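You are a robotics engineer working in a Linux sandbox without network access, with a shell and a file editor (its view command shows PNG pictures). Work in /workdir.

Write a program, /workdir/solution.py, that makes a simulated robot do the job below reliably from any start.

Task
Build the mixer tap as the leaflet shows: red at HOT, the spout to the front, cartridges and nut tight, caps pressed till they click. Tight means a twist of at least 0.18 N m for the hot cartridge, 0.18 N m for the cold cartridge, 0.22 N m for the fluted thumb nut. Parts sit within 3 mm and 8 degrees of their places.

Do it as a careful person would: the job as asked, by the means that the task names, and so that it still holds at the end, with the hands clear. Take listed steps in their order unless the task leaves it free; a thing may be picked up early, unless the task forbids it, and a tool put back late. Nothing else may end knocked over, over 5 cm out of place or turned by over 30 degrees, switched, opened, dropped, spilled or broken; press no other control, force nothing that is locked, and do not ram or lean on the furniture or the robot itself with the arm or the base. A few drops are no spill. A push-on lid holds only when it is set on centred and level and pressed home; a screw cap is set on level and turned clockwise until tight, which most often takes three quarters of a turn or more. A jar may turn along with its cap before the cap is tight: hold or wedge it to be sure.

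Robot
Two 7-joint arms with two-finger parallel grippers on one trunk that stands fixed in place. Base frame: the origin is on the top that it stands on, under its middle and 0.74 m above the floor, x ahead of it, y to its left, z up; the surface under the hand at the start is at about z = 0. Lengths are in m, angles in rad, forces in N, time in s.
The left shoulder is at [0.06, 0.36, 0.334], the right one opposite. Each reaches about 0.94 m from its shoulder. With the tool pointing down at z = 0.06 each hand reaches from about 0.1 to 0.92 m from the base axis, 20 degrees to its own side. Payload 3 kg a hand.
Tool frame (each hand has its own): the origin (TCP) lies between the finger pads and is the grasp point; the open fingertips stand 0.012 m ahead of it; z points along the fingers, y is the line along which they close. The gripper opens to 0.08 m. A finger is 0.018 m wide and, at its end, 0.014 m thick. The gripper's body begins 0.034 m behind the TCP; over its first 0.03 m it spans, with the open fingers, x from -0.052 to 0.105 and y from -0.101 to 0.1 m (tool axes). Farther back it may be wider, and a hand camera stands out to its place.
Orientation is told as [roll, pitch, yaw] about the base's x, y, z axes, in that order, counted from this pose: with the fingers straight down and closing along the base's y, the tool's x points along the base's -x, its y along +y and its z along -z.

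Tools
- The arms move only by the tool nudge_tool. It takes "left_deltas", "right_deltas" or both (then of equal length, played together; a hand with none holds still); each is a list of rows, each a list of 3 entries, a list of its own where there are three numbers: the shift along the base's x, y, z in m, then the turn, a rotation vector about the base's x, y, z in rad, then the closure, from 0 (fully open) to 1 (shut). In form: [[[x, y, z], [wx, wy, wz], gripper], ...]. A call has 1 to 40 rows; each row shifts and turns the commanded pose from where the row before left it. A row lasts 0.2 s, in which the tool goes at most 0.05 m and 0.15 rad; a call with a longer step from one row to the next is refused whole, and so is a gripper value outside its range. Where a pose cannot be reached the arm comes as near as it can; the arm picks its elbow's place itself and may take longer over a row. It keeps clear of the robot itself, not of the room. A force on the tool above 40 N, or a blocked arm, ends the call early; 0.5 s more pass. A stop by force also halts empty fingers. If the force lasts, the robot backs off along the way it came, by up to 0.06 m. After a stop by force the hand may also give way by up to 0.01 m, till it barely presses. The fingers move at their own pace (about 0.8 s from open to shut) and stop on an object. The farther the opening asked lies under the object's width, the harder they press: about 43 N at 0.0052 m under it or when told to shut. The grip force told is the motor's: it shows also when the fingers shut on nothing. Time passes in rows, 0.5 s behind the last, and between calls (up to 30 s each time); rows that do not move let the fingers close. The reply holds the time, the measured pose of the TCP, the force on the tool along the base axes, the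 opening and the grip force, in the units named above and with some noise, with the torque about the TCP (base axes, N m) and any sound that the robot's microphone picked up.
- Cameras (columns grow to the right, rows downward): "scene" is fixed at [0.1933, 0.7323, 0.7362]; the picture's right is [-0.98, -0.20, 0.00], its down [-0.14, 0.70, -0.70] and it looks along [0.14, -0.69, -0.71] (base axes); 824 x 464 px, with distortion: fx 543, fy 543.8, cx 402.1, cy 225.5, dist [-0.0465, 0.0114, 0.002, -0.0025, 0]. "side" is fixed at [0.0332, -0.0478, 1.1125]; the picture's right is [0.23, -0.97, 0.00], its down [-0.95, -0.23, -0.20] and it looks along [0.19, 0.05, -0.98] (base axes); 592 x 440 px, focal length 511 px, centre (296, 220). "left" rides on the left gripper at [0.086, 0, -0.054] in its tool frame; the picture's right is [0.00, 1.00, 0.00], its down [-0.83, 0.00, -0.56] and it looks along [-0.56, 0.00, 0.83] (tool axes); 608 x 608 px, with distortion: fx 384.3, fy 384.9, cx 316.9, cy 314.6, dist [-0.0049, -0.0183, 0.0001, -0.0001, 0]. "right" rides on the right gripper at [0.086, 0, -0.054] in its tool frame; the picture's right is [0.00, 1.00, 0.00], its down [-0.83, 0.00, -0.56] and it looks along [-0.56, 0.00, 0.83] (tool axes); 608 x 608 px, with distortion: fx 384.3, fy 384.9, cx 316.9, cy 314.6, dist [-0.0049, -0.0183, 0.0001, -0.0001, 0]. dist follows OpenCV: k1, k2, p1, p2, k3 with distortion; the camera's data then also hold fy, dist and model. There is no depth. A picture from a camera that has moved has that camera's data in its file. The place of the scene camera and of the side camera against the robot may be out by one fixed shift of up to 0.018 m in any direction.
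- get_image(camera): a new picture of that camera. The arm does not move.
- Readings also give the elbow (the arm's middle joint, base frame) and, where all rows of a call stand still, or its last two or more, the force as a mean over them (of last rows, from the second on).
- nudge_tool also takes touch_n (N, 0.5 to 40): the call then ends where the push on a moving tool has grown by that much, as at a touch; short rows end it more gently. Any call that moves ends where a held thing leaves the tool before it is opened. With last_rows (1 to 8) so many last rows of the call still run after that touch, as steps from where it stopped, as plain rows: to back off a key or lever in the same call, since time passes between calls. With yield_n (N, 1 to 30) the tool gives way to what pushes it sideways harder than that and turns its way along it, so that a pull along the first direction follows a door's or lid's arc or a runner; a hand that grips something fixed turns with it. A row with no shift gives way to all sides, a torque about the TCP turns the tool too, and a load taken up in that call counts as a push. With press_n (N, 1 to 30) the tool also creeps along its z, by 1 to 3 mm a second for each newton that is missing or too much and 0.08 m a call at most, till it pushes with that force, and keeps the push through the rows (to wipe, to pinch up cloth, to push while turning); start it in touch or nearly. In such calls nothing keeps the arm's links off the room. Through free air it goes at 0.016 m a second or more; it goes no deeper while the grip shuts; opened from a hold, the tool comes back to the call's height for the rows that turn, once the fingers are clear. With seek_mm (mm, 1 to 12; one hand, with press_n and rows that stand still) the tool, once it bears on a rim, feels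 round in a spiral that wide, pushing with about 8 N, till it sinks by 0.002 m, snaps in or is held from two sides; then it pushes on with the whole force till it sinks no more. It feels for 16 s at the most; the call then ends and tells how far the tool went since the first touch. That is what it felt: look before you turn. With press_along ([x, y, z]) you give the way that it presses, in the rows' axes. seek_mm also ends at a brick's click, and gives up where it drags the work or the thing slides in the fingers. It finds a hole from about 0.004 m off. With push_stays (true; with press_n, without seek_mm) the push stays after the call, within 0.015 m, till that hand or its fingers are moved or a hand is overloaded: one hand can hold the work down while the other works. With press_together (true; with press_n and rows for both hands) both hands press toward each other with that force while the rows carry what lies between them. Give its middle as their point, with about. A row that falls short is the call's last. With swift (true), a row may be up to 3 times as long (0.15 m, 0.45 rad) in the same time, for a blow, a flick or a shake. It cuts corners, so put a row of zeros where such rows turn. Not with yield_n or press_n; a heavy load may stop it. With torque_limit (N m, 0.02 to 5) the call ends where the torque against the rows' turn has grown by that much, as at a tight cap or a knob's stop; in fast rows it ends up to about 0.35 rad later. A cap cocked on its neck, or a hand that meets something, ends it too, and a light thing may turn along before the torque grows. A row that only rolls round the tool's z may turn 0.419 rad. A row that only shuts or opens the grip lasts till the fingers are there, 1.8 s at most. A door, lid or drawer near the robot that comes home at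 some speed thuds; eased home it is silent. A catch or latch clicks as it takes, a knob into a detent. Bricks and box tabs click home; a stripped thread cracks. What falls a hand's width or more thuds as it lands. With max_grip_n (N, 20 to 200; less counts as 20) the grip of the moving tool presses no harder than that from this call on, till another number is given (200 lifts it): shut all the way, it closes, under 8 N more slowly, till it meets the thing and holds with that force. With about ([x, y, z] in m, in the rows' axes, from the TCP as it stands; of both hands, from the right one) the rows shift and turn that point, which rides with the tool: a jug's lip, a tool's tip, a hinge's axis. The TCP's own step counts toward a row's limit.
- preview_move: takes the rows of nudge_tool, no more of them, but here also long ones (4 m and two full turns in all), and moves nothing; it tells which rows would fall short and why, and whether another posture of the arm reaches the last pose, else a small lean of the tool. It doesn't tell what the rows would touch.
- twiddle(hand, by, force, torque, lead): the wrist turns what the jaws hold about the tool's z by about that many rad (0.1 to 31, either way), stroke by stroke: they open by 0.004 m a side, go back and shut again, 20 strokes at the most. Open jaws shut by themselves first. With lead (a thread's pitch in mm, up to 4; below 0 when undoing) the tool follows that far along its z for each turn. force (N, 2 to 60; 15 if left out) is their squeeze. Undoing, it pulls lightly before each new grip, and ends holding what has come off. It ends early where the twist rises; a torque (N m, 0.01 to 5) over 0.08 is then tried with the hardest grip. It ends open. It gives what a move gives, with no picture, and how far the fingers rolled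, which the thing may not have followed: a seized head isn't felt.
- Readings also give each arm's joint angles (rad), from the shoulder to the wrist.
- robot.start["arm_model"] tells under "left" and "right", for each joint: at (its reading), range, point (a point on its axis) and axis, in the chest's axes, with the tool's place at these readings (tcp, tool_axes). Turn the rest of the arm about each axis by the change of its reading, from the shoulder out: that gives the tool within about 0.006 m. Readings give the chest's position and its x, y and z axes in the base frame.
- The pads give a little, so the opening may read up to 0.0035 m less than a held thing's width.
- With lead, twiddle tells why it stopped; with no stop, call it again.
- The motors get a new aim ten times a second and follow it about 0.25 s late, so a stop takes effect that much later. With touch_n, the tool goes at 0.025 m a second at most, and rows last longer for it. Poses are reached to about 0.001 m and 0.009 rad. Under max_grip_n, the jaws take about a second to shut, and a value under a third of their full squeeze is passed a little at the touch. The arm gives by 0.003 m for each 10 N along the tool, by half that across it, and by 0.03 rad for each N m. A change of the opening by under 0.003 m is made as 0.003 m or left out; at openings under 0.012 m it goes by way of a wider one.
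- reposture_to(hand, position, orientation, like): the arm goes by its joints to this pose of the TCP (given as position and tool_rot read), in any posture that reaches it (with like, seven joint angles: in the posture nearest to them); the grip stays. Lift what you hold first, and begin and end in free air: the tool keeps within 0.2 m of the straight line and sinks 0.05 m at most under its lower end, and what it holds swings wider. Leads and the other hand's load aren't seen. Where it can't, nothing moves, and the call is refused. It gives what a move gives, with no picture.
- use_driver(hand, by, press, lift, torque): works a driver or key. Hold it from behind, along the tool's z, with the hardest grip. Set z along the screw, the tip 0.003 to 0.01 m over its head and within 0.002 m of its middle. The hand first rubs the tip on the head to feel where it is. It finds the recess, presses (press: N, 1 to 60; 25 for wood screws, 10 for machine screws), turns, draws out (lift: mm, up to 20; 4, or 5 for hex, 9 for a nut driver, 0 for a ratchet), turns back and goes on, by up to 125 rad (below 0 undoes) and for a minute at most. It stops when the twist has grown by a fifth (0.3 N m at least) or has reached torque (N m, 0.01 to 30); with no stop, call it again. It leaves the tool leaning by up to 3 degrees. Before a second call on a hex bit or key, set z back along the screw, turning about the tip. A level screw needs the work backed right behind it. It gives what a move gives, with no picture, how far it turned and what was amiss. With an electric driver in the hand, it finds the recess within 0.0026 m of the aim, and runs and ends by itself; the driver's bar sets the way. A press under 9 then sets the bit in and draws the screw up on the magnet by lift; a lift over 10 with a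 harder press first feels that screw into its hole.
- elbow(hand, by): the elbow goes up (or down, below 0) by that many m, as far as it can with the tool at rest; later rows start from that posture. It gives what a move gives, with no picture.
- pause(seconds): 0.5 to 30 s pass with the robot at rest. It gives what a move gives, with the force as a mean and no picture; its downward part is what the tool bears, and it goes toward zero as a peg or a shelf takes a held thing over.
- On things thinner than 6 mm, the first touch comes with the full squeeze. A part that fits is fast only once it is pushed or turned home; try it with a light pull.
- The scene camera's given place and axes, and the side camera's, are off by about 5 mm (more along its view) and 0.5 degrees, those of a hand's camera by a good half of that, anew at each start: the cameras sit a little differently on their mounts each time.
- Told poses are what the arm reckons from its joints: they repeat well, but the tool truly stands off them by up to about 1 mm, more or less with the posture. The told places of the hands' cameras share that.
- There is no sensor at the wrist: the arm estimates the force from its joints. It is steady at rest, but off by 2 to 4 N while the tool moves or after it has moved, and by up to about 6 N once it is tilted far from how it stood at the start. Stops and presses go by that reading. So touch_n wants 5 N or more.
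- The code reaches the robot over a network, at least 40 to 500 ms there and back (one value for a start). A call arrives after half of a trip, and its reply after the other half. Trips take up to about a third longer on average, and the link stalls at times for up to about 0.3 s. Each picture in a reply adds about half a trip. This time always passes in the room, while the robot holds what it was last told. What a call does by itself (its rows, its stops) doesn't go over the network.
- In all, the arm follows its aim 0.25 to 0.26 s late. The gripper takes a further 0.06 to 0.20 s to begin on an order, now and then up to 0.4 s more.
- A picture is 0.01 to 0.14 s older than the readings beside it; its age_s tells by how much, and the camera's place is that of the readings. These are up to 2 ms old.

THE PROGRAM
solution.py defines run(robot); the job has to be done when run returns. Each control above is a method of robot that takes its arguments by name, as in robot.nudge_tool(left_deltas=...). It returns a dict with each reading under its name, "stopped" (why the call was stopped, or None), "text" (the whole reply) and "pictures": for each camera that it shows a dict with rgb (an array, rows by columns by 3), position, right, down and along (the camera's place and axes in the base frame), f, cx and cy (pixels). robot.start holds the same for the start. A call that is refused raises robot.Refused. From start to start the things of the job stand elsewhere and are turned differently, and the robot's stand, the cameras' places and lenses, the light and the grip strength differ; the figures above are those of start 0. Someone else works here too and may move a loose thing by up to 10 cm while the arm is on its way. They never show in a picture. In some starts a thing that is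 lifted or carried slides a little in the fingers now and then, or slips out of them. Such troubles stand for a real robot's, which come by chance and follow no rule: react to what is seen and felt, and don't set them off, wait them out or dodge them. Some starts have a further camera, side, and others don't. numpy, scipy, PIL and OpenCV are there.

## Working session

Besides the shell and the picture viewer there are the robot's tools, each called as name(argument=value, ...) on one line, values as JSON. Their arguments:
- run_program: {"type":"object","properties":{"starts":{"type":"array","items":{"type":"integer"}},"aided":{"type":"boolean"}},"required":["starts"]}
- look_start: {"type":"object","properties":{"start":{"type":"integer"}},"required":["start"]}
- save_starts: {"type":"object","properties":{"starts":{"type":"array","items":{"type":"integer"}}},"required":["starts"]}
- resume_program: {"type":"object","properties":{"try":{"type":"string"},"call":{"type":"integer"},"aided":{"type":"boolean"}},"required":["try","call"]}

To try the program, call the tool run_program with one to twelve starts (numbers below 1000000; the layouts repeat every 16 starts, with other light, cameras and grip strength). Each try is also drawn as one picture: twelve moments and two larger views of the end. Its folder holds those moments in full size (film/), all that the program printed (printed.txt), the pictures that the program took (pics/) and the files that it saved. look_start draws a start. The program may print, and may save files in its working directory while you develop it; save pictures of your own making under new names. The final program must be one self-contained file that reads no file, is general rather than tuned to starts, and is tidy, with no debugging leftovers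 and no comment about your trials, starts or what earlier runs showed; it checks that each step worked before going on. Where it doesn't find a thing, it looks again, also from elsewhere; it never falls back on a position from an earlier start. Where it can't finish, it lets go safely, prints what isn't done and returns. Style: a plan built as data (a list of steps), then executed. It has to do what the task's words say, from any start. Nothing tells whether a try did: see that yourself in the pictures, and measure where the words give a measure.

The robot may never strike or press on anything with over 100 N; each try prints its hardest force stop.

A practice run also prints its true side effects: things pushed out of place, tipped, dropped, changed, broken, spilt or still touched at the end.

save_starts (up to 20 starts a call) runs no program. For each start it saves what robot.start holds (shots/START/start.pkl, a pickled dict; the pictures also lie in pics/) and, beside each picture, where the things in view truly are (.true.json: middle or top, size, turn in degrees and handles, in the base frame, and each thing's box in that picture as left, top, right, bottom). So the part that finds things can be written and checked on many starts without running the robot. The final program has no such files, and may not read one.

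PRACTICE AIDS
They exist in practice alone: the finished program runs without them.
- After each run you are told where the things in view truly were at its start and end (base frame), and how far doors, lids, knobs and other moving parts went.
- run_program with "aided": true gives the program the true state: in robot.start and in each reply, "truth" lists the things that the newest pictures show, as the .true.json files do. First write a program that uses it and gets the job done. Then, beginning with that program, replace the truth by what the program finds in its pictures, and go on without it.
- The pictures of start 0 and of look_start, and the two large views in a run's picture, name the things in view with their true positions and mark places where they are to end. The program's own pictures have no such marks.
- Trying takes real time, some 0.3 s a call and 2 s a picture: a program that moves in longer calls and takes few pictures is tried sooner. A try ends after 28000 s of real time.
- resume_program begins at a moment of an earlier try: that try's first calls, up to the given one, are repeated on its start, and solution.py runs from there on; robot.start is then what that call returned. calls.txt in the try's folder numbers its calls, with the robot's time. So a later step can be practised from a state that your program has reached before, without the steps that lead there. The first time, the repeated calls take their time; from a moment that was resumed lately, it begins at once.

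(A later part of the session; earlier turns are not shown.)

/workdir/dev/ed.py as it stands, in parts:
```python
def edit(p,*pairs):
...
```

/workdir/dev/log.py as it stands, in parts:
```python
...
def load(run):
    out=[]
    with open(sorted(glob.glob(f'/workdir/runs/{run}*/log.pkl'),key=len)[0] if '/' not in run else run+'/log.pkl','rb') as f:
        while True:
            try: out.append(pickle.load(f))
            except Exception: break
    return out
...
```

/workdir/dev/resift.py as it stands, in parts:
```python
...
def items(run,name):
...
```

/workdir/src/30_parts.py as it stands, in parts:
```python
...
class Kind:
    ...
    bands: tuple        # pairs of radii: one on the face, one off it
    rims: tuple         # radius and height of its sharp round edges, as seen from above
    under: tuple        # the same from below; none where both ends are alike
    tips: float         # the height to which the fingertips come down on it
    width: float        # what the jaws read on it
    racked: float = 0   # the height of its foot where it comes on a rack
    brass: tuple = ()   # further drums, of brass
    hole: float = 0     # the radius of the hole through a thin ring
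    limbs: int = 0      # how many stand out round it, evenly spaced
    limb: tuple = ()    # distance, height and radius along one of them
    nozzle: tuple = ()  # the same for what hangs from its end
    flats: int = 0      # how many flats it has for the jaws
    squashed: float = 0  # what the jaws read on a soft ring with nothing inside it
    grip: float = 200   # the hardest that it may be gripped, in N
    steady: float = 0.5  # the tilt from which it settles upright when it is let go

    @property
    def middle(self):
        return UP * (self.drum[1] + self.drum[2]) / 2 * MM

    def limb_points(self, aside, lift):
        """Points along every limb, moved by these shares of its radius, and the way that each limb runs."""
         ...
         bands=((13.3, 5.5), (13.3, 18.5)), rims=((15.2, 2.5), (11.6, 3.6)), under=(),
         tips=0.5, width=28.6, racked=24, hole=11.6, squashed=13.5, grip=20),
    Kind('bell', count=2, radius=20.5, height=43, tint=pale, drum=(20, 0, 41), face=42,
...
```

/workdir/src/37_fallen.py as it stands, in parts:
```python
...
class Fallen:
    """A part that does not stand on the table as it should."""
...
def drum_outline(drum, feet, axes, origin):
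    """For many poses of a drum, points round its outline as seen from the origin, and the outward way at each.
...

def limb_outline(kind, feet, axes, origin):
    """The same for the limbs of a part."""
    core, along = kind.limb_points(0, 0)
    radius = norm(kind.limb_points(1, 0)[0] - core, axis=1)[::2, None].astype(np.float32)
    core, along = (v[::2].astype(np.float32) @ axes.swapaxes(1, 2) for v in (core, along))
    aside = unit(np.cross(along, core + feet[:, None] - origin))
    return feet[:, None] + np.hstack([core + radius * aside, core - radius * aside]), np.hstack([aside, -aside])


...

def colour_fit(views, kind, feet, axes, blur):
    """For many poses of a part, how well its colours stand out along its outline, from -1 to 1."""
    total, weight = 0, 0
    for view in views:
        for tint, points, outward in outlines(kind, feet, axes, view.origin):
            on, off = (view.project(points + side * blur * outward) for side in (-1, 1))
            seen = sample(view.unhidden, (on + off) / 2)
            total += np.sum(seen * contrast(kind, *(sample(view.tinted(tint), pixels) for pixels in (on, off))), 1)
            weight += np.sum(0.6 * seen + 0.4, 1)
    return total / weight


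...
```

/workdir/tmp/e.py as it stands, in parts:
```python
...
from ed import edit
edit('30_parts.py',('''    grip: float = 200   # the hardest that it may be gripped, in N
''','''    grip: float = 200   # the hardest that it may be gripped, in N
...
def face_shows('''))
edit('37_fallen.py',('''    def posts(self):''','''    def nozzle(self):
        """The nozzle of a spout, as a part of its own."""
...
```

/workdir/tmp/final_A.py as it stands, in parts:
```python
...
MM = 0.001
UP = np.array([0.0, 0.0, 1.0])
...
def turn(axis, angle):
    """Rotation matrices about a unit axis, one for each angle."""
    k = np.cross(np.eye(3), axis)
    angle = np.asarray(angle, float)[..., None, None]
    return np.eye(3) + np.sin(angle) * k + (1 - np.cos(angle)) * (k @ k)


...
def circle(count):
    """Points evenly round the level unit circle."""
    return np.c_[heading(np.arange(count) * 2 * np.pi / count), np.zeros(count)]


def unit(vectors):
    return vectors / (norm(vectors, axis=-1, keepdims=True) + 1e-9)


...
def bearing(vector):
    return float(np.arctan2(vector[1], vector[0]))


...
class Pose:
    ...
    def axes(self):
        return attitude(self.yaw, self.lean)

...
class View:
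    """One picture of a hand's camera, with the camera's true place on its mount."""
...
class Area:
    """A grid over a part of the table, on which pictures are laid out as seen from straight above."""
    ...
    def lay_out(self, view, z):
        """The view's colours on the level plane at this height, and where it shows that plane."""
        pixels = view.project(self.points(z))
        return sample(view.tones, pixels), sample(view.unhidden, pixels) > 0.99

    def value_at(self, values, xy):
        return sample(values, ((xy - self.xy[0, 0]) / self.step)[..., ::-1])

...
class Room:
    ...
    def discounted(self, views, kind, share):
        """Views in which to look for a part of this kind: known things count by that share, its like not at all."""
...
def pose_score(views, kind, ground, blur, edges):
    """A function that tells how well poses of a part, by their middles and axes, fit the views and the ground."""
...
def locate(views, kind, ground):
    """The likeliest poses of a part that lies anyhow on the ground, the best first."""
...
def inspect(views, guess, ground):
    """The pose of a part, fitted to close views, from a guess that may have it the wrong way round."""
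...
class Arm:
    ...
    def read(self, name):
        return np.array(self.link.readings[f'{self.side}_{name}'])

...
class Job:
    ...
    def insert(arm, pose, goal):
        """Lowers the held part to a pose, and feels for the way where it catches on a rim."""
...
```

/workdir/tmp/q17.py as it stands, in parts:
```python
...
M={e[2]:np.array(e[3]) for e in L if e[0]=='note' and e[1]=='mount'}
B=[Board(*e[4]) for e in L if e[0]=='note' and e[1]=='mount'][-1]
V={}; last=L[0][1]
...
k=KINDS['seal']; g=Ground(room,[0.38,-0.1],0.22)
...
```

```bash
cd /workdir && cat > tmp/q18.py <<'E'
import sys; sys.path.insert(0,'tmp')
from q17 import *
mid=np.array([0.442,-0.162,0.015])
for ns,m in (((154,156,158),mid),((196,198,200),mid),((72,74,76),[.264,-.251,.016]),((78,80,82),[.246,-.26,.021]),((93,95,97),[.424,-.038,.015]),((166,168,170),[.264,-.301,.017]),((232,234,236),[.261,-.332,.02])):
    C=[V[n] for n in ns]; A=turn(UP,0.7)@turn([0,1,0],1.2)
    p=inspect(room.discounted(C,k,0.9),Fallen(k,m-A@k.middle,A),g)
    s=pose_score(room.discounted(C,k,0.5),k,g,0.6,True)(p.middle[None],p.axes[None])[0]
    print(ns,(p.middle*1e3).round(),f't{np.degrees(p.tilt):.0f} b{bearing(p.axes[:,2]):.2f} s{s:.2f}')
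for ns in ((60,62,64),(148,150,152)):
    print([((p.middle*1e3).round().tolist(),round(np.degrees(p.tilt)),round(float(p.score),2)) for p in locate(room.discounted([V[n] for n in ns],k,0.5),k,g)])
E
OMP_NUM_THREADS=1 python tmp/q18.py; python - <<'E'
import sys; sys.path.insert(0,'dev')
from ed import edit
edit('37_fallen.py',(("def limb_outline(","def colour_fit("),
'''def tube_outline(core, along, radius, feet, axes, origin):
    """The same for a tube, given by points along its core, with its way and its radius at each."""
    core, along = (v.astype(np.float32) @ axes.swapaxes(1, 2) for v in (core, along))
    aside = unit(np.cross(along, core + feet[:, None] - origin))
    half = np.float32(radius) * aside
    return feet[:, None] + np.hstack([core + half, core - half]), np.hstack([aside, -aside])


def outlines(kind, feet, axes, origin):
    """The outlines of the pieces of a part, each with its tint."""
    seen = feet, axes, origin.astype(np.float32)
    if kind.cord:
        ring = circle(16)
        core = kind.middle + (kind.radius + kind.hole) / 2 * MM * ring
        return [(kind.tint, *tube_outline(core, np.cross(UP, ring), kind.cord * MM, *seen))]
    drums = [kind.drum] + [(-kind.hole, *kind.drum[1:])] * bool(kind.hole)
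    found = [(kind.tint, *drum_outline(drum, *seen)) for drum in drums]
    found += [(golden, *drum_outline(drum, *seen)) for drum in kind.brass[::2]]
    if kind.limbs:
        core, along = kind.limb_points(0, 0)
        radius = norm(kind.limb_points(1, 0)[0] - core, axis=1, keepdims=True)
        found.append((kind.tint, *tube_outline(core[::2], along[::2], radius[::2], *seen)))
    return found


'''))
edit('30_parts.py',("    limbs: int = 0 ","    cord: float = 0     # the radius of its section, where that is round\n    limbs: int = 0 "),("hole=11.6, ","hole=11.6, cord=2, "))
E
OMP_NUM_THREADS=1 python tmp/q18.py
```

```text
(154, 156, 158) [ 438. -163.   12.] t59 b-2.11 s0.47
(196, 198, 200) [ 442. -162.   13.] t80 b-2.32 s0.54
(72, 74, 76) [ 264. -251.   17.] t57 b-0.15 s0.56
(78, 80, 82) [ 247. -258.   21.] t28 b0.10 s0.58
(93, 95, 97) [424. -39.  16.] t66 b0.01 s0.61
(166, 168, 170) [ 264. -307.   16.] t86 b-0.12 s0.75
(232, 234, 236) [ 261. -332.   18.] t89 b-0.11 s0.70
[([264.0, -251.0, 13.0], 53, 0.55), ([373.0, -252.0, 7.0], 7, 0.55), ([534.0, 28.0, 12.0], 57, 0.54), ([280.0, -137.0, 20.0], 58, 0.44)]
[([444.0, -162.0, 10.0], 26, 0.97), ([238.0, -312.0, 35.0], 23, 0.66), ([264.0, -252.0, 21.0], 52, 0.52), ([431.0, -139.0, 10.0], 47, 0.45)]
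(154, 156, 158) [ 439. -163.   12.] t65 b-2.21 s0.48
(196, 198, 200) [ 443. -162.   13.] t85 b-2.39 s0.54
(72, 74, 76) [ 269. -263.   18.] t84 b-0.12 s1.05
(78, 80, 82) [ 247. -260.   21.] t28 b-0.34 s0.59
(93, 95, 97) [426. -36.  14.] t66 b0.00 s0.70
(166, 168, 170) [ 266. -290.   17.] t85 b-0.11 s1.05
(232, 234, 236) [ 262. -325.   16.] t88 b-0.10 s1.03
[([424.0, -33.0, 19.0], 66, 0.83), ([426.0, 3.0, 13.0], 114, 0.83), ([426.0, -91.0, 13.0], 114, 0.81), ([426.0, -132.0, 13.0], 66, 0.77)]
[([269.0, -264.0, 17.0], 81, 1.08), ([267.0, -285.0, 14.0], 82, 1.07), ([263.0, -314.0, 20.0], 97, 1.05), ([446.0, -161.0, 8.0], 25, 1.0)]
```

```bash
cd /workdir && python - <<'E'
import sys,re; sys.path.insert(0,'dev')
from ed import edit
old=open('tmp/final_A.py').read(); a=old.index('def limb_outline('); b=old.index('def colour_fit(')
edit('37_fallen.py',(("def tube_outline(","def colour_fit("),old[a:b]))
edit('30_parts.py',("    cord: float = 0     # the radius of its section, where that is round\n",""),("hole=11.6, cord=2, ","hole=11.6, "))
E
cat > tmp/q19.py <<'E'
import sys,glob,json; sys.path.insert(0,'tmp')
from q17 import *
O=[]
for f in sorted(glob.glob('runs/042_start42/pics/0[0-5]*.json')):
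    c=json.load(open(f)); s=f.split('_')[-1][:-5]
    if s in M and '000' not in f: c['rgb']=cv2.imread(f[:-4]+'png')[:,:,::-1]; O.append(View(c,M[s],0.08))
pairs=[(v,o) for n,v in V.items() if n<58 for o in O if norm(v.origin-o.origin)<0.006 and norm(v.axes-o.axes)<0.05]
print(len(pairs),[round(norm(v.origin-o.origin)*1e3,1) for v,o in pairs])
area=Area([0.33,B.xy[1]],(0.36,0.66),1.5*MM); out=[]
for tint in (dark,pale):
    gain=np.full(area.xy.shape[:2],-1.)
    for v,o in pairs:
        (a,sa),(b,sb)=area.lay_out(v,0.01),area.lay_out(o,0.01)
        d=cv2.blur(tint(a)-cv2.dilate(tint(b),np.ones((3,3))),(2,2))
        d-=cv2.blur(np.clip(tint(a)-tint(b),-.1,.1)*(sa&sb),(31,31))
        gain=np.maximum(gain,np.where(cv2.erode((sa&sb).astype('u1'),np.ones((5,5))),d,-1))
    out.append(np.dstack([np.clip(gain/0.2,0,1)]*2+[np.where(gain==-1,0.5,np.clip(gain/0.2,0,1))])*255)
    if tint is dark: print([round(float(area.value_at(cv2.dilate(gain,np.ones((15,15))).astype('f'),np.array(p))),3) for p in ([.442,-.162],[.264,-.251],[.246,-.26],[.424,-.038],[.264,-.301],[.539,.007])])
cv2.imwrite('tmp/a.png',np.vstack(out))
E
OMP_NUM_THREADS=1 python tmp/q19.py
```

```text
13 [np.float64(2.2), np.float64(1.8), np.float64(1.0), np.float64(0.6), np.float64(0.4), np.float64(0.4), np.float64(0.3), np.float64(0.7), np.float64(0.7), np.float64(2.2), np.float64(1.0), np.float64(2.1), np.float64(2.4)]
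[0.614, 0.07, 0.188, 0.117, 0.087, 0.12][ WARN:0@3.099] global loadsave.cpp:1063 imwrite_ Unsupported depth image for selected encoder is fallbacked to CV_8U.
```

View /workdir/tmp/a.png

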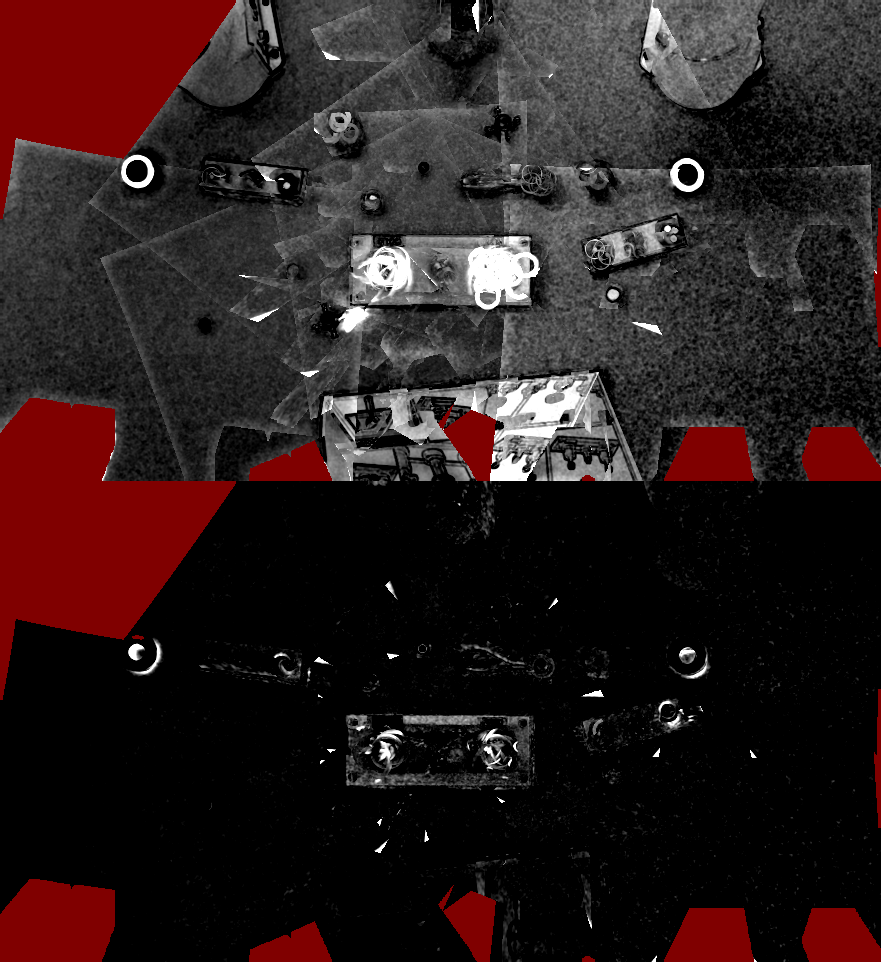

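```bash
cd /workdir && ls && wc -l src/* && cat dev/final.py && ls tmp | head -100
```

```text
__pycache__
dev
pics
runs
shots
solution.py
src
start0
tmp
    73 src/00_head.py
   164 src/10_geom.py
   232 src/20_view.py
   266 src/30_parts.py
    78 src/35_edges.py
   150 src/37_fallen.py
   164 src/40_room.py
   121 src/45_sift.py
   314 src/50_arm.py
   246 src/60_grasp.py
   425 src/70_job.py
   193 src/75_steps.py
    50 src/80_plan.py
  2476 total
import glob,re,sys
s=''.join(open(f).read() for f in sorted(glob.glob('/workdir/src/*.py')))
out=[l for l in s.split('\n') if not re.match(r"\s*(note\(|tag\(|robot = Spy\(|robot\.close\(\))",l)]
s='\n'.join(out).rstrip('\n')+'\n'
assert not re.search(r'\b(note|tag|Spy)\(',s)
open(sys.argv[1] if len(sys.argv)>1 else '/workdir/solution.py','w').write(s); print(len(out),'lines')
a.png
a77.png
a79.png
b.png
b1.png
b2.png
before.py
c.png
e.py
ev_new.txt
ev_old.txt
evalall.pkl
evalfall.pkl
final.py
final_A.py
lay.png
log.pkl
m.png
p1.txt
p2.txt
q1.py
q10.py
q11.py
q12.py
q13.py
q14.py
q15.py
q16.py
q17.py
q18.py
q19.py
q2.py
q3.py
q4.py
q5.py
q6.py
q7.py
q8.py
q9.py
room_039_start2.pkl
room_039_start5.pkl
room_040_start26.pkl
room_041_start1.pkl
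s1.txt
s2.txt
scene0.png
scene12.png
scene6.png
seal0.txt
side0.png
side9.png
snap_039_start12_377.pkl
snap_039_start5_298.pkl
src030
src_before
t1.py
t10.py
t11.py
t12.py
t13.py
t14.py
t2.py
t20.py
t21.py
t22.py
t23.py
t24.py
t25.py
t26.py
t27.py
t3.py
t4.py
t5.py
t6.py
t7.py
t8.py
t9.py
v029
x_left.npy
x_right.npy
```

```bash
cd /workdir && cat src/70_job.py
```

```text
# ---------------------------------------------------------------- the job

class Job:
    """The two arms, the room, and the things that the steps are made of."""

    def __init__(self, robot):
        self.link = Link(robot)
        left, right = (robot.start[f'{side}_position'][1] for side in ('left', 'right'))
        self.room = Room((min(right - 0.12, -0.5), max(left + 0.12, 0.5)), np.array([[0.5, -1.0], [0.5, 1.0]]))
        self.arms = [Arm(self.link, self.room, side) for side in ('left', 'right')][::1 if left + right > 0 else -1]
        self.arms[0].other, self.arms[1].other = self.arms[::-1]
        self.room.shoulders = [arm.chain.shoulder for arm in self.arms]
        self.refused = []
        self.last_fall = None

    def use(self, arm):
        """Makes this the working arm, with the other out of its way."""
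        self.arms = [arm, arm.other]
        arm.other.rest()
        return arm

    # -- finding

    def find_board(self):
        between = np.mean([self.link.robot.start[f'{arm.side}_position'][1] for arm in self.arms])
        for aside, yaw in grid([0, 0.2, -0.2], [0, 0.8]):
            target = np.array([0.34, between + aside, 0])
            for arm in self.arms:
                for view in arm.look_at(target, 0.44, yaw):
                    board = spot_board(view, target)
                    if board:
                        return board
        raise Trouble('the board does not show')

    def calibrate(self, arm):
        """Learns how an arm's camera sits, and where that arm finds the board."""
        board, views = self.room.board, []
        for along, distance, yaw, leans in (
                (0, 0.32, 0, (0.6, 0.45, 0.75, 0.3)), (0.05, 0.24, -1.4, (0, 0.15, 0.3)),
                (-0.06, 0.24, -0.5, (0.6, 0.45, 0.75, 0.3)), (0.06, 0.24, 0.5, (0, 0.15, 0.3, 0.5)),
                (-0.05, 0.24, 1.5, (0.2, 0, 0.4)), (0, 0.24, 2.7, (0, 0.2))):
            tag(self, 'cal')
            views += arm.look_at(board.place([LABEL_AT[0], along, LABEL_AT[2]]), distance, yaw, leans)
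        arm.mount, arm.board = fit_mount_and_board(views, board)
        self.room.board = arm.board
        note(self, 'mount', arm.side, arm.mount, (arm.board.xy, arm.board.yaw))

    def look_over(self, targets, distance, yaw=0.0, leans=STRAIGHT_DOWN):
        """Views of points on the table, each from the nearer arm if it can."""
        views, waiting = [], dict(enumerate(targets))
        for arm, nearer_only in zip(self.arms + self.arms[:1], (True, False, False)):
            if arm.board is None:
                self.calibrate(self.use(arm))
            tag(self, 'tile')
            for key, at in list(waiting.items()):
                if not nearer_only or norm(at - arm.chain.shoulder) <= norm(at - arm.other.chain.shoulder):
                    for view in self.use(arm).look_at(at, distance, yaw, leans):
                        views.append(view)
                        del waiting[key]
        return views

    def look_round(self, target, distance, first):
        """Views of a point from three sides, the first at one of these leans."""
        sides = ((0, first), (1.8, SLANTING), (-1.8, SLANTING))
        return [view for yaw, leans in sides for view in self.look_over([target], distance, yaw, leans)]

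    def loose(self):
        """How many parts of each kind are still to be fitted."""
        fitted = [part.kind for part in self.room.fitted.values()]
        return {kind: kind.count - fitted.count(kind) for kind in KINDS.values() if fitted.count(kind) < kind.count}

    def missing(self):
        return [kind for kind, count in self.loose().items() if len(self.room.of_kind(kind)) < count]

    def survey(self, shift=0.0, yaw=0.0):
        middle = self.room.board.xy[1]
        targets = [np.array([x, middle + y + shift, 0]) for y in (-0.39, -0.13, 0.13, 0.39) for x in (0.2, 0.5)]
        views = self.look_over(targets, 0.38, yaw)
        leaflet = None if self.room.racks else find_leaflet(views, self.room.board)
        if leaflet is not None:
            self.room.leaflet = leaflet
        self.room.take_stock(views, Area([0.33, middle], (0.36, 0.66), 1.5 * MM), self.loose())
        return views

    def sift(self, views, near, reach):
        """Looks in some views for the missing parts, however they may lie, and measures its finds from close by."""
        room = self.room
        for kind in self.missing():
            ground = Ground(room, near, reach)
            guesses = [guess for guess in locate(room.discounted(views, kind, 0.5), kind, ground)
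                       if all(norm((guess.middle - known.foot)[:2]) > 7 * MM for known in room.parts)]
            for guess in (guess for guess in guesses[:3] if guess.score > 0.7 * guesses[0].score > 0):
                close = self.look_round(guess.middle, 0.22, SLANTING)
                if len(close) > 1:
                    part = inspect(room.discounted(close, kind, 0.9), guess, ground)
                    part.score = pose_score(room.discounted(close, kind, 0.5), kind, ground, 0.6, True)(
                        part.middle[None], part.axes[None])[0]
                    note(self, 'sift', kind.name, guess.score, part.score, part.middle, np.degrees(part.tilt), part.foot, part.axes)
                    if part.score > (0.72 if kind.height > 30 else 0.8):
                        room.parts.append(part.settled())
                        break
                    part.score -= 0.07 * np.log(np.max(reach) / NEAR_FALL)  # a wide search turns up more likenesses
                    room.doubtful.append(part)

    def search_round(self, near, upright):
        """Looks for what is missing round a place, where it may be taken to stand upright or not."""
        target = point(near, 0)
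        if upright:
            views = self.look_over([target], 0.36, 0.6) + self.look_over([target], 0.3, -0.6)
            self.room.take_stock(views, Area(near[:2], 0.24, 1.5 * MM), self.loose())
        if self.missing():
            views = self.look_round(target, 0.34, STRAIGHT_DOWN)
            for reach in (FAR_FALL, NEAR_FALL):
                self.sift(views, near, reach)

    def search(self):
        """Looks for what is missing over the whole table, from new sides."""
        for shift, yaw in ((0.06, 0.6), (-0.06, -0.6)):
            if self.missing():
                self.sift(self.survey(shift, yaw), [0.33, self.room.board.xy[1]], (0.36, 0.66))

    def find(self, kind):
        """The loose parts of a kind. Where one is missing it is looked for, and at worst the best guess is taken."""
        room = self.room
        if kind in self.missing():
            self.search()
        if kind in self.missing():
            guesses = [part for part in room.doubtful if part.kind is kind and part.score > 0.45]
            room.parts += sorted(guesses, key=lambda part: part.score)[-1:]
            room.mirages = [part for part in room.mirages if guesses and isinstance(part, Fallen)]
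        room.doubtful.clear()
        if not room.of_kind(kind):
            raise Trouble(f'no {kind.name} is to be seen')
        return room.of_kind(kind)

    # -- taking

    def come_down(self, way):
        """Goes to an approach's gate, and makes sure that the arm reaches its pose from there."""
        arm = self.use(way.arm)
        self.refused.append(way)
        arm.travel(way.gate)
        if not arm.can_glide(way.pose.level(min(way.gate.at[2], way.pose.at[2] + LOOK_HEIGHT)), way.pose):
            raise OutOfReach(f'the {arm.side} arm cannot reach down there')
        self.refused.pop()
        arm.way = way

    def lose(self, part, why):
        """Forgets where a part was taken to be, so that it is looked for again."""
        self.room.parts.remove(part)
        if isinstance(part, Fallen):
            self.room.fell_near = part.middle
        else:
            self.room.lost_near = part.foot
        raise Trouble(why)

    def look_closely(self, arm, part, hold):
        """Measures an upright part from just over it, and returns the pose at which to take it."""
        tag(self, 'pre ' + part.kind.name)
        view = arm.look()
        seen = refine(view, refine(view, part, 0.008), 1.5 * MM, 0, 0.15)
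        note(self, 'pre', part.kind.name, part.foot, part.yaw, seen.foot, seen.yaw, seen.score, face_shows(view, seen))
        if face_shows(view, seen) < 0.3:
            self.room.mirages.append(part)
            self.lose(part, f'the {part.kind.name} is not where it was')
        part.foot, part.yaw = seen.foot, seen.yaw
        pose = hold.pose(part.foot, part.yaw)
        if self.room.gap(hand_at(pose, arm.opening), passed_round(part)) < 0:
            raise Trouble(f'the {part.kind.name} lies otherwise than it seemed')
        return pose

    def take(self, part, way, hold):
        """Closes the jaws on a part as planned."""
        arm, kind, upright = way.arm, part.kind, isinstance(part, Part)
        self.use(arm).set_opening(way.opening)
        self.come_down(way)
        arm.feel(way.pose.moved(LOOK_HEIGHT * UP), 8, 0.02)
        pose = self.look_closely(arm, part, hold) if upright else way.pose
        self.refused.append(way)
        arm.glide(pose.moved(0.03 * UP + max(0, kind.height * MM - pose.at[2] + part.foot[2]) * UP * 0.5), 0.02)
        if not self.reach(arm, pose):
            self.lose(part, f'the hand met something on its way down to the {kind.name}')
        arm.set_opening(0.0, kind.grip)
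        if not hold.fits(arm.read('width')) or arm.read('grip_force') < 8:
            self.room.mirages += [] if upright or arm.read('width') > hold.narrowest() else [part]
            arm.set_opening(way.opening)
            self.lose(part, f'the jaws did not close on the {kind.name} as they should')
        self.refused.pop()
        self.room.parts.remove(part)
        self.room.mirages = [other for other in self.room.mirages if other.kind is not kind]
        foot = (part.foot - arm.read('position')) @ arm.measured_axes() * [1, 0, 1]
        arm.hold = replace(hold, foot=foot) if upright else hold
        return arm

    @staticmethod
    def reach(arm, pose):
        """Goes gently down to a pose. False where something stops the hand above it."""
        return any(arm.feel(pose, step=step) or arm.read('position')[2] < pose.at[2] + 2 * MM
                   for step in (4 * MM, 2 * MM))

    # -- setting down

    def deliver(self, arm, goal):
        """Sets the held part at its goal and lets go. Returns the part as it then stands."""
        hold, name, home = arm.hold, arm.hold.kind.name, goal.foot(arm, goal.home)
        if hold.kind.squashed and arm.read('width') < (hold.kind.width - 2) * MM:  # it drops home as it springs round
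            goal = replace(goal, home=goal.entry + MM, caught=goal.entry + 4 * MM)
        way = delivery(arm, hold, goal, self.refused)
        if way is None:
            raise Trouble(f'the {arm.side} hand cannot bring the {name} to its place')
        low = hold.foot_at(way.pose.at, way.pose.axes)[2]
        over = way.pose.moved((goal.entry + 6 * MM - low) * UP)
        tag(self, 'carry ' + name)
        if not arm.carry(over, way.pose):
            note(self, 'high', name)
            arm.leave()
            self.come_down(way)
            arm.glide(over, 0.02)
        arm.way = way
        tag(self, 'insert ' + name)
        self.insert(arm, way.pose, goal)
        height = arm.foot_height()
        note(self, 'in', name, height, low)
        if height > goal.caught and goal.entry > goal.home and arm.feel(arm.pose.moved(5 * MM * UP), 8, MM):
            raise Trouble(f'the {name} did not go onto its place')
        upright = Part(hold.kind, home, way.pose.yaw + hold.twist)
        part = hold.fallen.moved(arm.pose.at, arm.axes) if hold.fallen else upright
        arm.hold = None
        arm.set_opening(way.opening)
        arm.glide(arm.pose.level(max(way.pose.at[2] + 0.04, goal.entry + 0.03)), 0.02)
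        return part

    @staticmethod
    def insert(arm, pose, goal):
        """Lowers the held part to a pose, and feels for the way where it catches on a rim."""
        low = arm.hold.foot_at(pose.at, pose.axes)[2]
        arm.feel(pose.moved(-0.5 * MM * UP), step=2 * MM)
        if goal.push:
            arm.feel(pose.moved(-4.5 * MM * UP), goal.push, 1.5 * MM)
        elif arm.foot_height() > low + 2 * MM:
            arm.feel(pose.moved(-0.5 * MM * UP), 9, 1.5 * MM)
        if arm.foot_height() > min(goal.caught, low + 3 * MM) and goal.entry > goal.home:
            arm.nudge([arm.row()] * 3, press_n=10, seek_mm=4, press_along=[0, 0, -1])
            arm.take_measured_pose()
            if arm.foot_height() > low + MM:
                arm.feel(arm.pose.moved((low - arm.foot_height()) * UP), max(9, goal.push), 1.5 * MM)

    def put_aside(self, arm, spared=()):
        """Stands the held part on the bare table, off some spared ground, where it is easy to take again."""
        kind, loose, room = arm.hold.kind, arm.hold.loose, self.room
        home = max(0.0, MM - hand_at(arm.hold.pose(np.zeros(3), 0), arm.hold.openings()[1])[:, 2].min())
        area = Area([0.41, room.board.xy[1]], (0.21, 0.54), 0.03)
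        feet = area.points(0.0)[room.open_table(area)].astype(float)
        own, other = (norm(feet[:, :2] - one.chain.shoulder[:2], axis=1) for one in (arm, arm.other))
        feet = feet[(own > 0.3) & (own < 0.7) & (other > 0.25)]
        free = np.minimum(gap_to_posts(feet[:, None], [*room.posts(), *spared]),
                          room.gap_to_furniture(feet[:, None]) - 0.02)
        handy = np.minimum(free, 0.11) - 0.1 * norm(feet - arm.pose.level(0).at, axis=1)
        for suits, foot in product((righting_test(self.arms, arm.hold), None), feet[np.argsort(-handy)[:60]]):
            covered = {yaw: foot + kind.footprint(yaw) for yaw in np.arange(18) * np.pi / 9}
            yaws = [yaw for yaw, points in covered.items()
                    if min(room.gap(points), gap_to_posts(points, spared)) > 0.02]
            yaws = [yaw for yaw in yaws if not suits or suits(foot, yaw)]
            goal = Goal(lambda _: foot[:2], home, home + 6 * MM, home, yaws)
            if delivery(arm, arm.hold, goal, self.refused):
                part = self.deliver(arm, goal)
                arm.leave()
                if isinstance(part, Fallen) and part.on_edge():  # a picture would not tell which face is its top
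                    room.parts.append(part.on_edge())
                else:
                    self.search_round(foot, upright=not loose)
                return
        raise Trouble('there is no free place on the table')

    def make_room(self, part):
        """Puts aside a neighbour that keeps the hands from a part."""
        def way_without(*others):
            room.parts = [one for one in everything if one not in others]
            way, _ = choose_grasp(self.arms, part, None, self.refused)
            room.parts = everything
            return way

        room, everything = self.room, self.room.parts
        near = [other for other in everything
                if other is not part and gap_to_posts(part.foot[None], other.posts()) < 0.16]
        freed = way_without(*near)
        if freed:
            near.sort(key=lambda other: gap_to_posts(hand_at(freed.pose, freed.opening), other.posts()))
            for other in chain(filter(way_without, near), near):
                way, hold = choose_grasp(self.arms, other, None, self.refused)
                if way:
                    return self.put_aside(self.take(other, way, hold), [post(part.foot, 0.14, 1.0)])
        why = f'no hand can get at the {part.kind.name}'
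        if not self.refused:
            room.mirages.append(part)
            self.lose(part, why)
        self.refused.clear()
        raise Trouble(why)

    def fetch(self, kind, goal):
        """The arm that holds a part of this kind so that it can bring it to the goal."""
        for _ in range(6):
            parts = sorted(self.find(kind), key=lambda part: norm(part.foot[:2] - goal.spot(self.arms[0])))
            fallen = [(None, part) for part in parts if isinstance(part, Fallen)]
            standing = [part for part in parts if isinstance(part, Part)]
            for wanted, part in chain(fallen, product((goal, None), standing)):
                way, hold = choose_grasp(self.arms, part, wanted, self.refused)
                if way:
                    note(self, 'plan', kind.name, way.arm.side, way.pose, way.opening, way.cost, wanted is None)
                    arm = self.take(part, way, hold)
                    if wanted:
                        return arm
                    self.put_aside(arm)
                    break
            else:
                self.make_room(parts[0])
        for part in self.room.of_kind(kind):
            if isinstance(part, Fallen):
                self.room.mirages.append(part)
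                self.lose(part, f'what looks like the {kind.name} does not come to stand')
        raise Trouble(f'no hand can bring the {kind.name} to its place')

    # -- working on the tap

    def topmost(self):
        return list(self.room.fitted.values())[-1]

    def unseat(self, why):
        """Counts the part that was fitted last as loose again, where it stands."""
        self.room.parts.append(self.room.fitted.popitem()[1])
        raise Undone(why)

    def stand_over(self, spot, yaws, opening, around, extra=lambda way: 0):
        """Brings a hand, fingers straight down, to over a spot (as its arm finds it) where it works on some parts."""
        ways = [approach(arm, Pose(spot(arm), yaw), [opening], around) for arm in self.arms for yaw in yaws]
        way = cheapest((way for way in ways if way and not like_any(way.arm, way.pose, self.refused)),
                       lambda way: extra(way) + 0.3 * (way.arm is not self.arms[0]))
        if way is None:
            self.refused.clear()
            raise Trouble('no hand reaches the place')
        self.use(way.arm).set_opening(opening)
        self.come_down(way)
        return way

    def pinch(self, spot, yaw, opening, around, grip=200):
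        """Shuts and opens the jaws at a spot, which centres what is between them. False where they don't come down."""
        way = self.stand_over(spot, [yaw, yaw + np.pi], opening, around)
        arm = way.arm
        arm.glide(way.pose.moved(0.03 * UP), 0.02)
        down = self.reach(arm, way.pose)
        if down:
            arm.set_opening(0.0, grip)
            note(self, 'pinch', arm.read('width'))
            arm.set_opening(float(arm.read('width')) + 0.015)
        arm.glide(way.pose.moved(0.045 * UP), 0.02)
        return down

    def touch_top(self, seat, highest, lowest, opening):
        """The height at which the fingertips meet something on a seat; None where they meet nothing."""
        way = self.stand_over(lambda arm: point(arm.board.seat(seat), lowest + FINGERTIPS),
                              self.room.board.yaw + np.arange(8) * np.pi / 4, opening, self.stack(seat))
        arm = way.arm
        arm.feel(way.pose.level(highest + FINGERTIPS), 8, 0.02)
        arm.feel(way.pose.moved(-2 * MM * UP), 9, 2 * MM)
        height = arm.read('position')[2] - FINGERTIPS
        arm.glide(arm.pose.moved(0.04 * UP), 0.02)
        return height if height > lowest else None

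    def fallen_home(self, kind, seat, goal):
        """A part that has slipped over a seat and is found to have fallen onto it as it should, or None."""
        room, xy = self.room, self.room.board.seat(seat)
        near, self.last_fall = self.last_fall, None
        there = [part for part in room.of_kind(kind) if isinstance(part, Fallen) and norm(part.foot[:2] - xy) < 5 * MM]
        if near is None or norm(near[:2] - xy) > 0.04 or not (there or kind in self.missing()):
            return None
        room.parts = [part for part in room.parts if part not in there]
        top = (kind.face if kind.flats else kind.height) * MM
        seated = Part(kind, goal.foot(self.arms[0], goal.home), goal.yaws[0])
        if goal.entry > goal.home + top + 0.04:  # too deep beside the post for the fingertips
            return seated if ring_sits(self.look_round(seated.foot, 0.22, SLANTING), seated.foot) else None
        through_it = [radius for radius, end in SEAT_PROFILES[seat] if end * MM > goal.home + top - 2 * MM]
        inside = max(through_it + [4]) + 2.5
        height = self.touch_top(seat, goal.entry + top + 0.013, goal.home + top - 3 * MM, 2 * inside * MM)
        note(self, 'felt', kind.name, height and height - top)
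        if height and height - top < (goal.caught + MM if goal.push else goal.home + 2.5 * MM):
            return seated
        self.arms[0].leave()
        room.parts += there or ([Part(kind, goal.foot(self.arms[0], height - top), goal.yaws[0])] if height else [])
        return None

    def stack(self, seat):
        return [part for (where, _), part in self.room.fitted.items() if where == seat]

    # -- after a trouble

    def recover(self):
        """Brings the working hand up empty, with what it held put aside, and looks for what was lost."""
        arm = self.arms[0]
        if arm.hold:
            self.put_aside(arm)
        if arm.read('grip_force') > 8 and arm.read('width') > 0.5 * MM:  # what has slid may still hang in the jaws
            arm.set_opening(min(FULL_OPENING, float(arm.read('width')) + 0.015))
        arm.leave()
        fell, lost = self.room.fell_near, self.room.lost_near
        self.room.fell_near = self.room.lost_near = None
        if fell is not None:
            self.last_fall = fell
            self.search_round(fell, upright=False)
        if lost is not None:
            self.search_round(lost, upright=True)

    def finish(self):
        """Lets go of what is still held, on whatever is under it, and takes the hands away."""
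        for arm in self.arms:
            with suppress(Trouble):
                if arm.hold:
                    arm.feel(arm.pose.moved(-arm.foot_height() * UP), step=5 * MM)
                    opening, arm.hold = arm.hold.openings()[1], None
                    arm.set_opening(opening)
            arm.hold = None
            with suppress(Trouble):
                arm.leave()
                arm.rest()
```

```bash
cd /workdir && cat src/45_sift.py
```

```text
# ---------------------------------------------------------------- finding a part that fell

class Ground:
    """How high the known things stand round a place: what a part that fell there may lie on."""

    def __init__(self, room, near, reach):
        self.area = area = Area(near[:2], reach, 1.5 * MM)
        self.heights = np.zeros(area.xy.shape[:2], np.float32)
        for *ends, radius, top in sorted(room.posts(), key=lambda solid: solid[5]):
            cells = np.rint((np.reshape(ends, (2, 2)) - area.xy[0, 0]) / area.step).astype(int)[:, ::-1].tolist()
            cv2.line(self.heights, *cells, float(top), int(2 * (radius - 2.5 * MM) / area.step))
        points = area.points(0.0)[..., None, :]
        gaps = np.minimum(room.gap_to_furniture(points), gap_to_posts(points, trunk_posts(room.shoulders)))
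        self.barred = np.float32(gaps < 0)

    def clearance(self, kind, feet, axes):
        """For many poses of a part, how far it is above what is under it."""
        core, hull = (kind.hull(share).astype(np.float32) @ axes.swapaxes(1, 2) + feet[:, None] for share in (0.75, 1))
        return np.minimum((core[..., 2] - self.area.value_at(self.heights, core[..., :2])).min(1), hull[..., 2].min(1))

    def tinted_places(self, views, kind):
        """The places round which all views that show them have much of a part's colour; the more, the less known."""
        size, shares = int(2 * kind.drum[0] * MM / self.area.step), []
        for view in views:
            pixels = view.project(self.area.points(self.heights + min(kind.drum[0], kind.height / 2) * MM))
            values, seen = sample(view.tinted(kind.tint), pixels), sample(view.unhidden, pixels)
            if seen.any():
                standing_out = contrast(kind, values, np.median(values[seen > 0])) > 0.7
                shares.append(np.where(seen > 0, cv2.blur(standing_out * seen, (size, size)), 2))
        least = np.min(shares + [np.full(self.heights.shape, 2)], 0)
        return self.area.xy[(self.barred == 0) & (least > 0.1) & (least < 2)]

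    def strew(self, kind, places, random):
        """Middles and axes of a part as it might have come to rest at each place."""
        count = len(places)
        tilts = random.choice([0, np.pi / 2, np.pi, np.nan], count, p=[0.15, 0.25, 0.05, 0.55])
        tilts = np.where(np.isnan(tilts), random.triangular(0, 0.4, np.pi, count), tilts)
        tilts *= random.choice([-1, 1], count)
        spins = random.normal(0, 0.2 if kind.limbs == 1 else np.pi, count)  # a long limb lies nearly level
        axes = Rotation.from_euler('zxz', np.c_[spins, tilts, random.uniform(-np.pi, np.pi, count)]).as_matrix()
        middles, axes = np.c_[places, np.zeros(count)].astype(np.float32), axes.astype(np.float32)
        middles[:, 2] -= self.clearance(kind, middles - apply(axes, kind.middle), axes)
        return middles, axes


def pose_score(views, kind, ground, blur, edges):
    """A function that tells how well poses of a part, by their middles and axes, fit the views and the ground."""
    blur *= np.clip(min(kind.drum[0], kind.height) / 4, 1.8, 5) * MM

    def score(middles, axes):
        feet, axes = (middles - apply(axes, kind.middle)).astype(np.float32), axes.astype(np.float32)
        clear = ground.clearance(kind, feet, axes) / MM
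        sunk, upright = -clear - (12 if kind.brass else 2), axes[:, 2, 2]
        unlikely = 0.03 * np.clip(np.maximum(sunk, clear - 8), 0, 30) + 0.04 * (upright < -0.6)
        unlikely += 0.15 * (kind.height < 0.5 * kind.radius) * (abs(upright) < 0.4)
        unlikely += 0.4 * ground.area.value_at(ground.barred, middles[:, :2])
        return 0.5 * colour_fit(views, kind, feet, axes, blur) + (edges and rim_fit(views, kind, feet, axes)) - unlikely
    return score


def locate(views, kind, ground):
    """The likeliest poses of a part that lies anyhow on the ground, the best first."""
    random = np.random.default_rng(len(views))
    places = ground.tinted_places(views, kind)
    if not len(places):
        return []
    strewn = [ground.strew(kind, random.choice(places, 5000), random) for _ in range(min(16, len(places) // 100 + 2))]
    middles, axes = (np.vstack(some) for some in zip(*strewn))
    middles, axes, _ = evolve(pose_score(views, kind, ground, 1, False), middles, axes,
                              [(200, 50, 3 * MM, 0.25), (90, 60, 2 * MM, 0.15)], 6, random)
    middles, axes, scores = evolve(pose_score(views, kind, ground, 0.7, True), middles, axes,
                                   [(40, 60, 1.5 * MM, 0.12), (20, 60, MM, 0.08), (4, 1, MM, 0)], 4, random)
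    return [Fallen(kind, middle - some @ kind.middle, some, score)
            for middle, some, score in zip(middles, axes, scores)]


def level_fit(score, kind, middle, axes, bare):
    """A part that stands or lies level with about this middle and these axes, where it scores best."""
    if bare:
        middle = point(middle, -((kind.hull() - kind.middle) @ axes[2]).min())
    shows_turn = bool(kind.limbs or abs(axes[2, 2]) < 0.5)
    best, value = search(lambda offsets: score(middle + offsets[:, :3], turn(UP, offsets[:, 3]) @ axes),
                         [3 * MM, 3 * MM, 4 * MM * (not bare), 0.05 * shows_turn], [MM, MM, MM, 0.05])
    axes = turn(UP, best[3]) @ axes
    return Fallen(kind, middle + best[:3] - axes @ kind.middle, axes, value)


def level_axes(kind, axes):
    """The attitudes near these axes in which a part rests on a level top."""
    if abs(axes[2, 2]) > 0.85:
        flips = (0, np.pi) if kind.under and kind.limbs != 1 and not kind.brass else (0,)
        return [turn(UP, bearing(axes[:, 0])) @ turn([1, 0, 0], flip) for flip in flips]
    rolls = abs(axes[2, 2]) < 0.25 and kind.height > kind.radius and not kind.limbs
    return [turn(UP, bearing(axes[:, 2])) @ turn([0, 1, 0], np.pi / 2)] * bool(rolls)


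def inspect(views, guess, ground):
    """The pose of a part, fitted to close views, from a guess that may have it the wrong way round."""
    kind, random = guess.kind, np.random.default_rng(len(views))
    middles, axes = ground.strew(kind, guess.middle[:2] + random.normal(0, 4 * MM, (8000, 2)), random)
    flipped = guess.axes @ Rotation.from_euler('zx', grid(np.arange(8) * np.pi / 4, [0, np.pi])).as_matrix()
    middles, axes = np.vstack([middles, np.tile(guess.middle, (16, 1))]), np.vstack([axes, flipped])
    middles, axes, _ = evolve(pose_score(views, kind, ground, 1, False), middles, axes,
                              [(100, 50, 2 * MM, 0.15)], 1, random)
    rounds = [(50, 60, MM, 0.1), (24, 80, 0.7 * MM, 0.06), (10, 100, 0.4 * MM, 0.04), (4, 100, 0.2 * MM, 0.02),
              (1, 1, MM, 0)]
    score = pose_score(views, kind, ground, 0.6, True)
    (middle,), (axes,), (best,) = evolve(score, middles, axes, rounds, 1, random)
    if axes[2, 2] < 0 and not kind.under:
        axes = axes @ turn([1, 0, 0], np.pi)
    round_it = middle + (kind.hull(1.3 if abs(axes[2, 2]) > 0.85 else 1.0) - kind.middle) @ axes.T
    bare = not ground.area.value_at(ground.heights, round_it[:, :2]).any()
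    fits = [level_fit(score, kind, middle, level, bare) for level in level_axes(kind, axes)]
    fits.append(Fallen(kind, middle - axes @ kind.middle, axes, best - (0.2 if bare else 0.04)))
    part = max(fits, key=lambda part: part.score)
    under = np.median(ground.area.value_at(ground.heights, part.foot[:2] + kind.hull(0.75)[:, :2]))
    if part.tilt < 0.01 and abs(under - part.foot[2]) < 4 * MM:
        part.foot[2] = under
    return part
```

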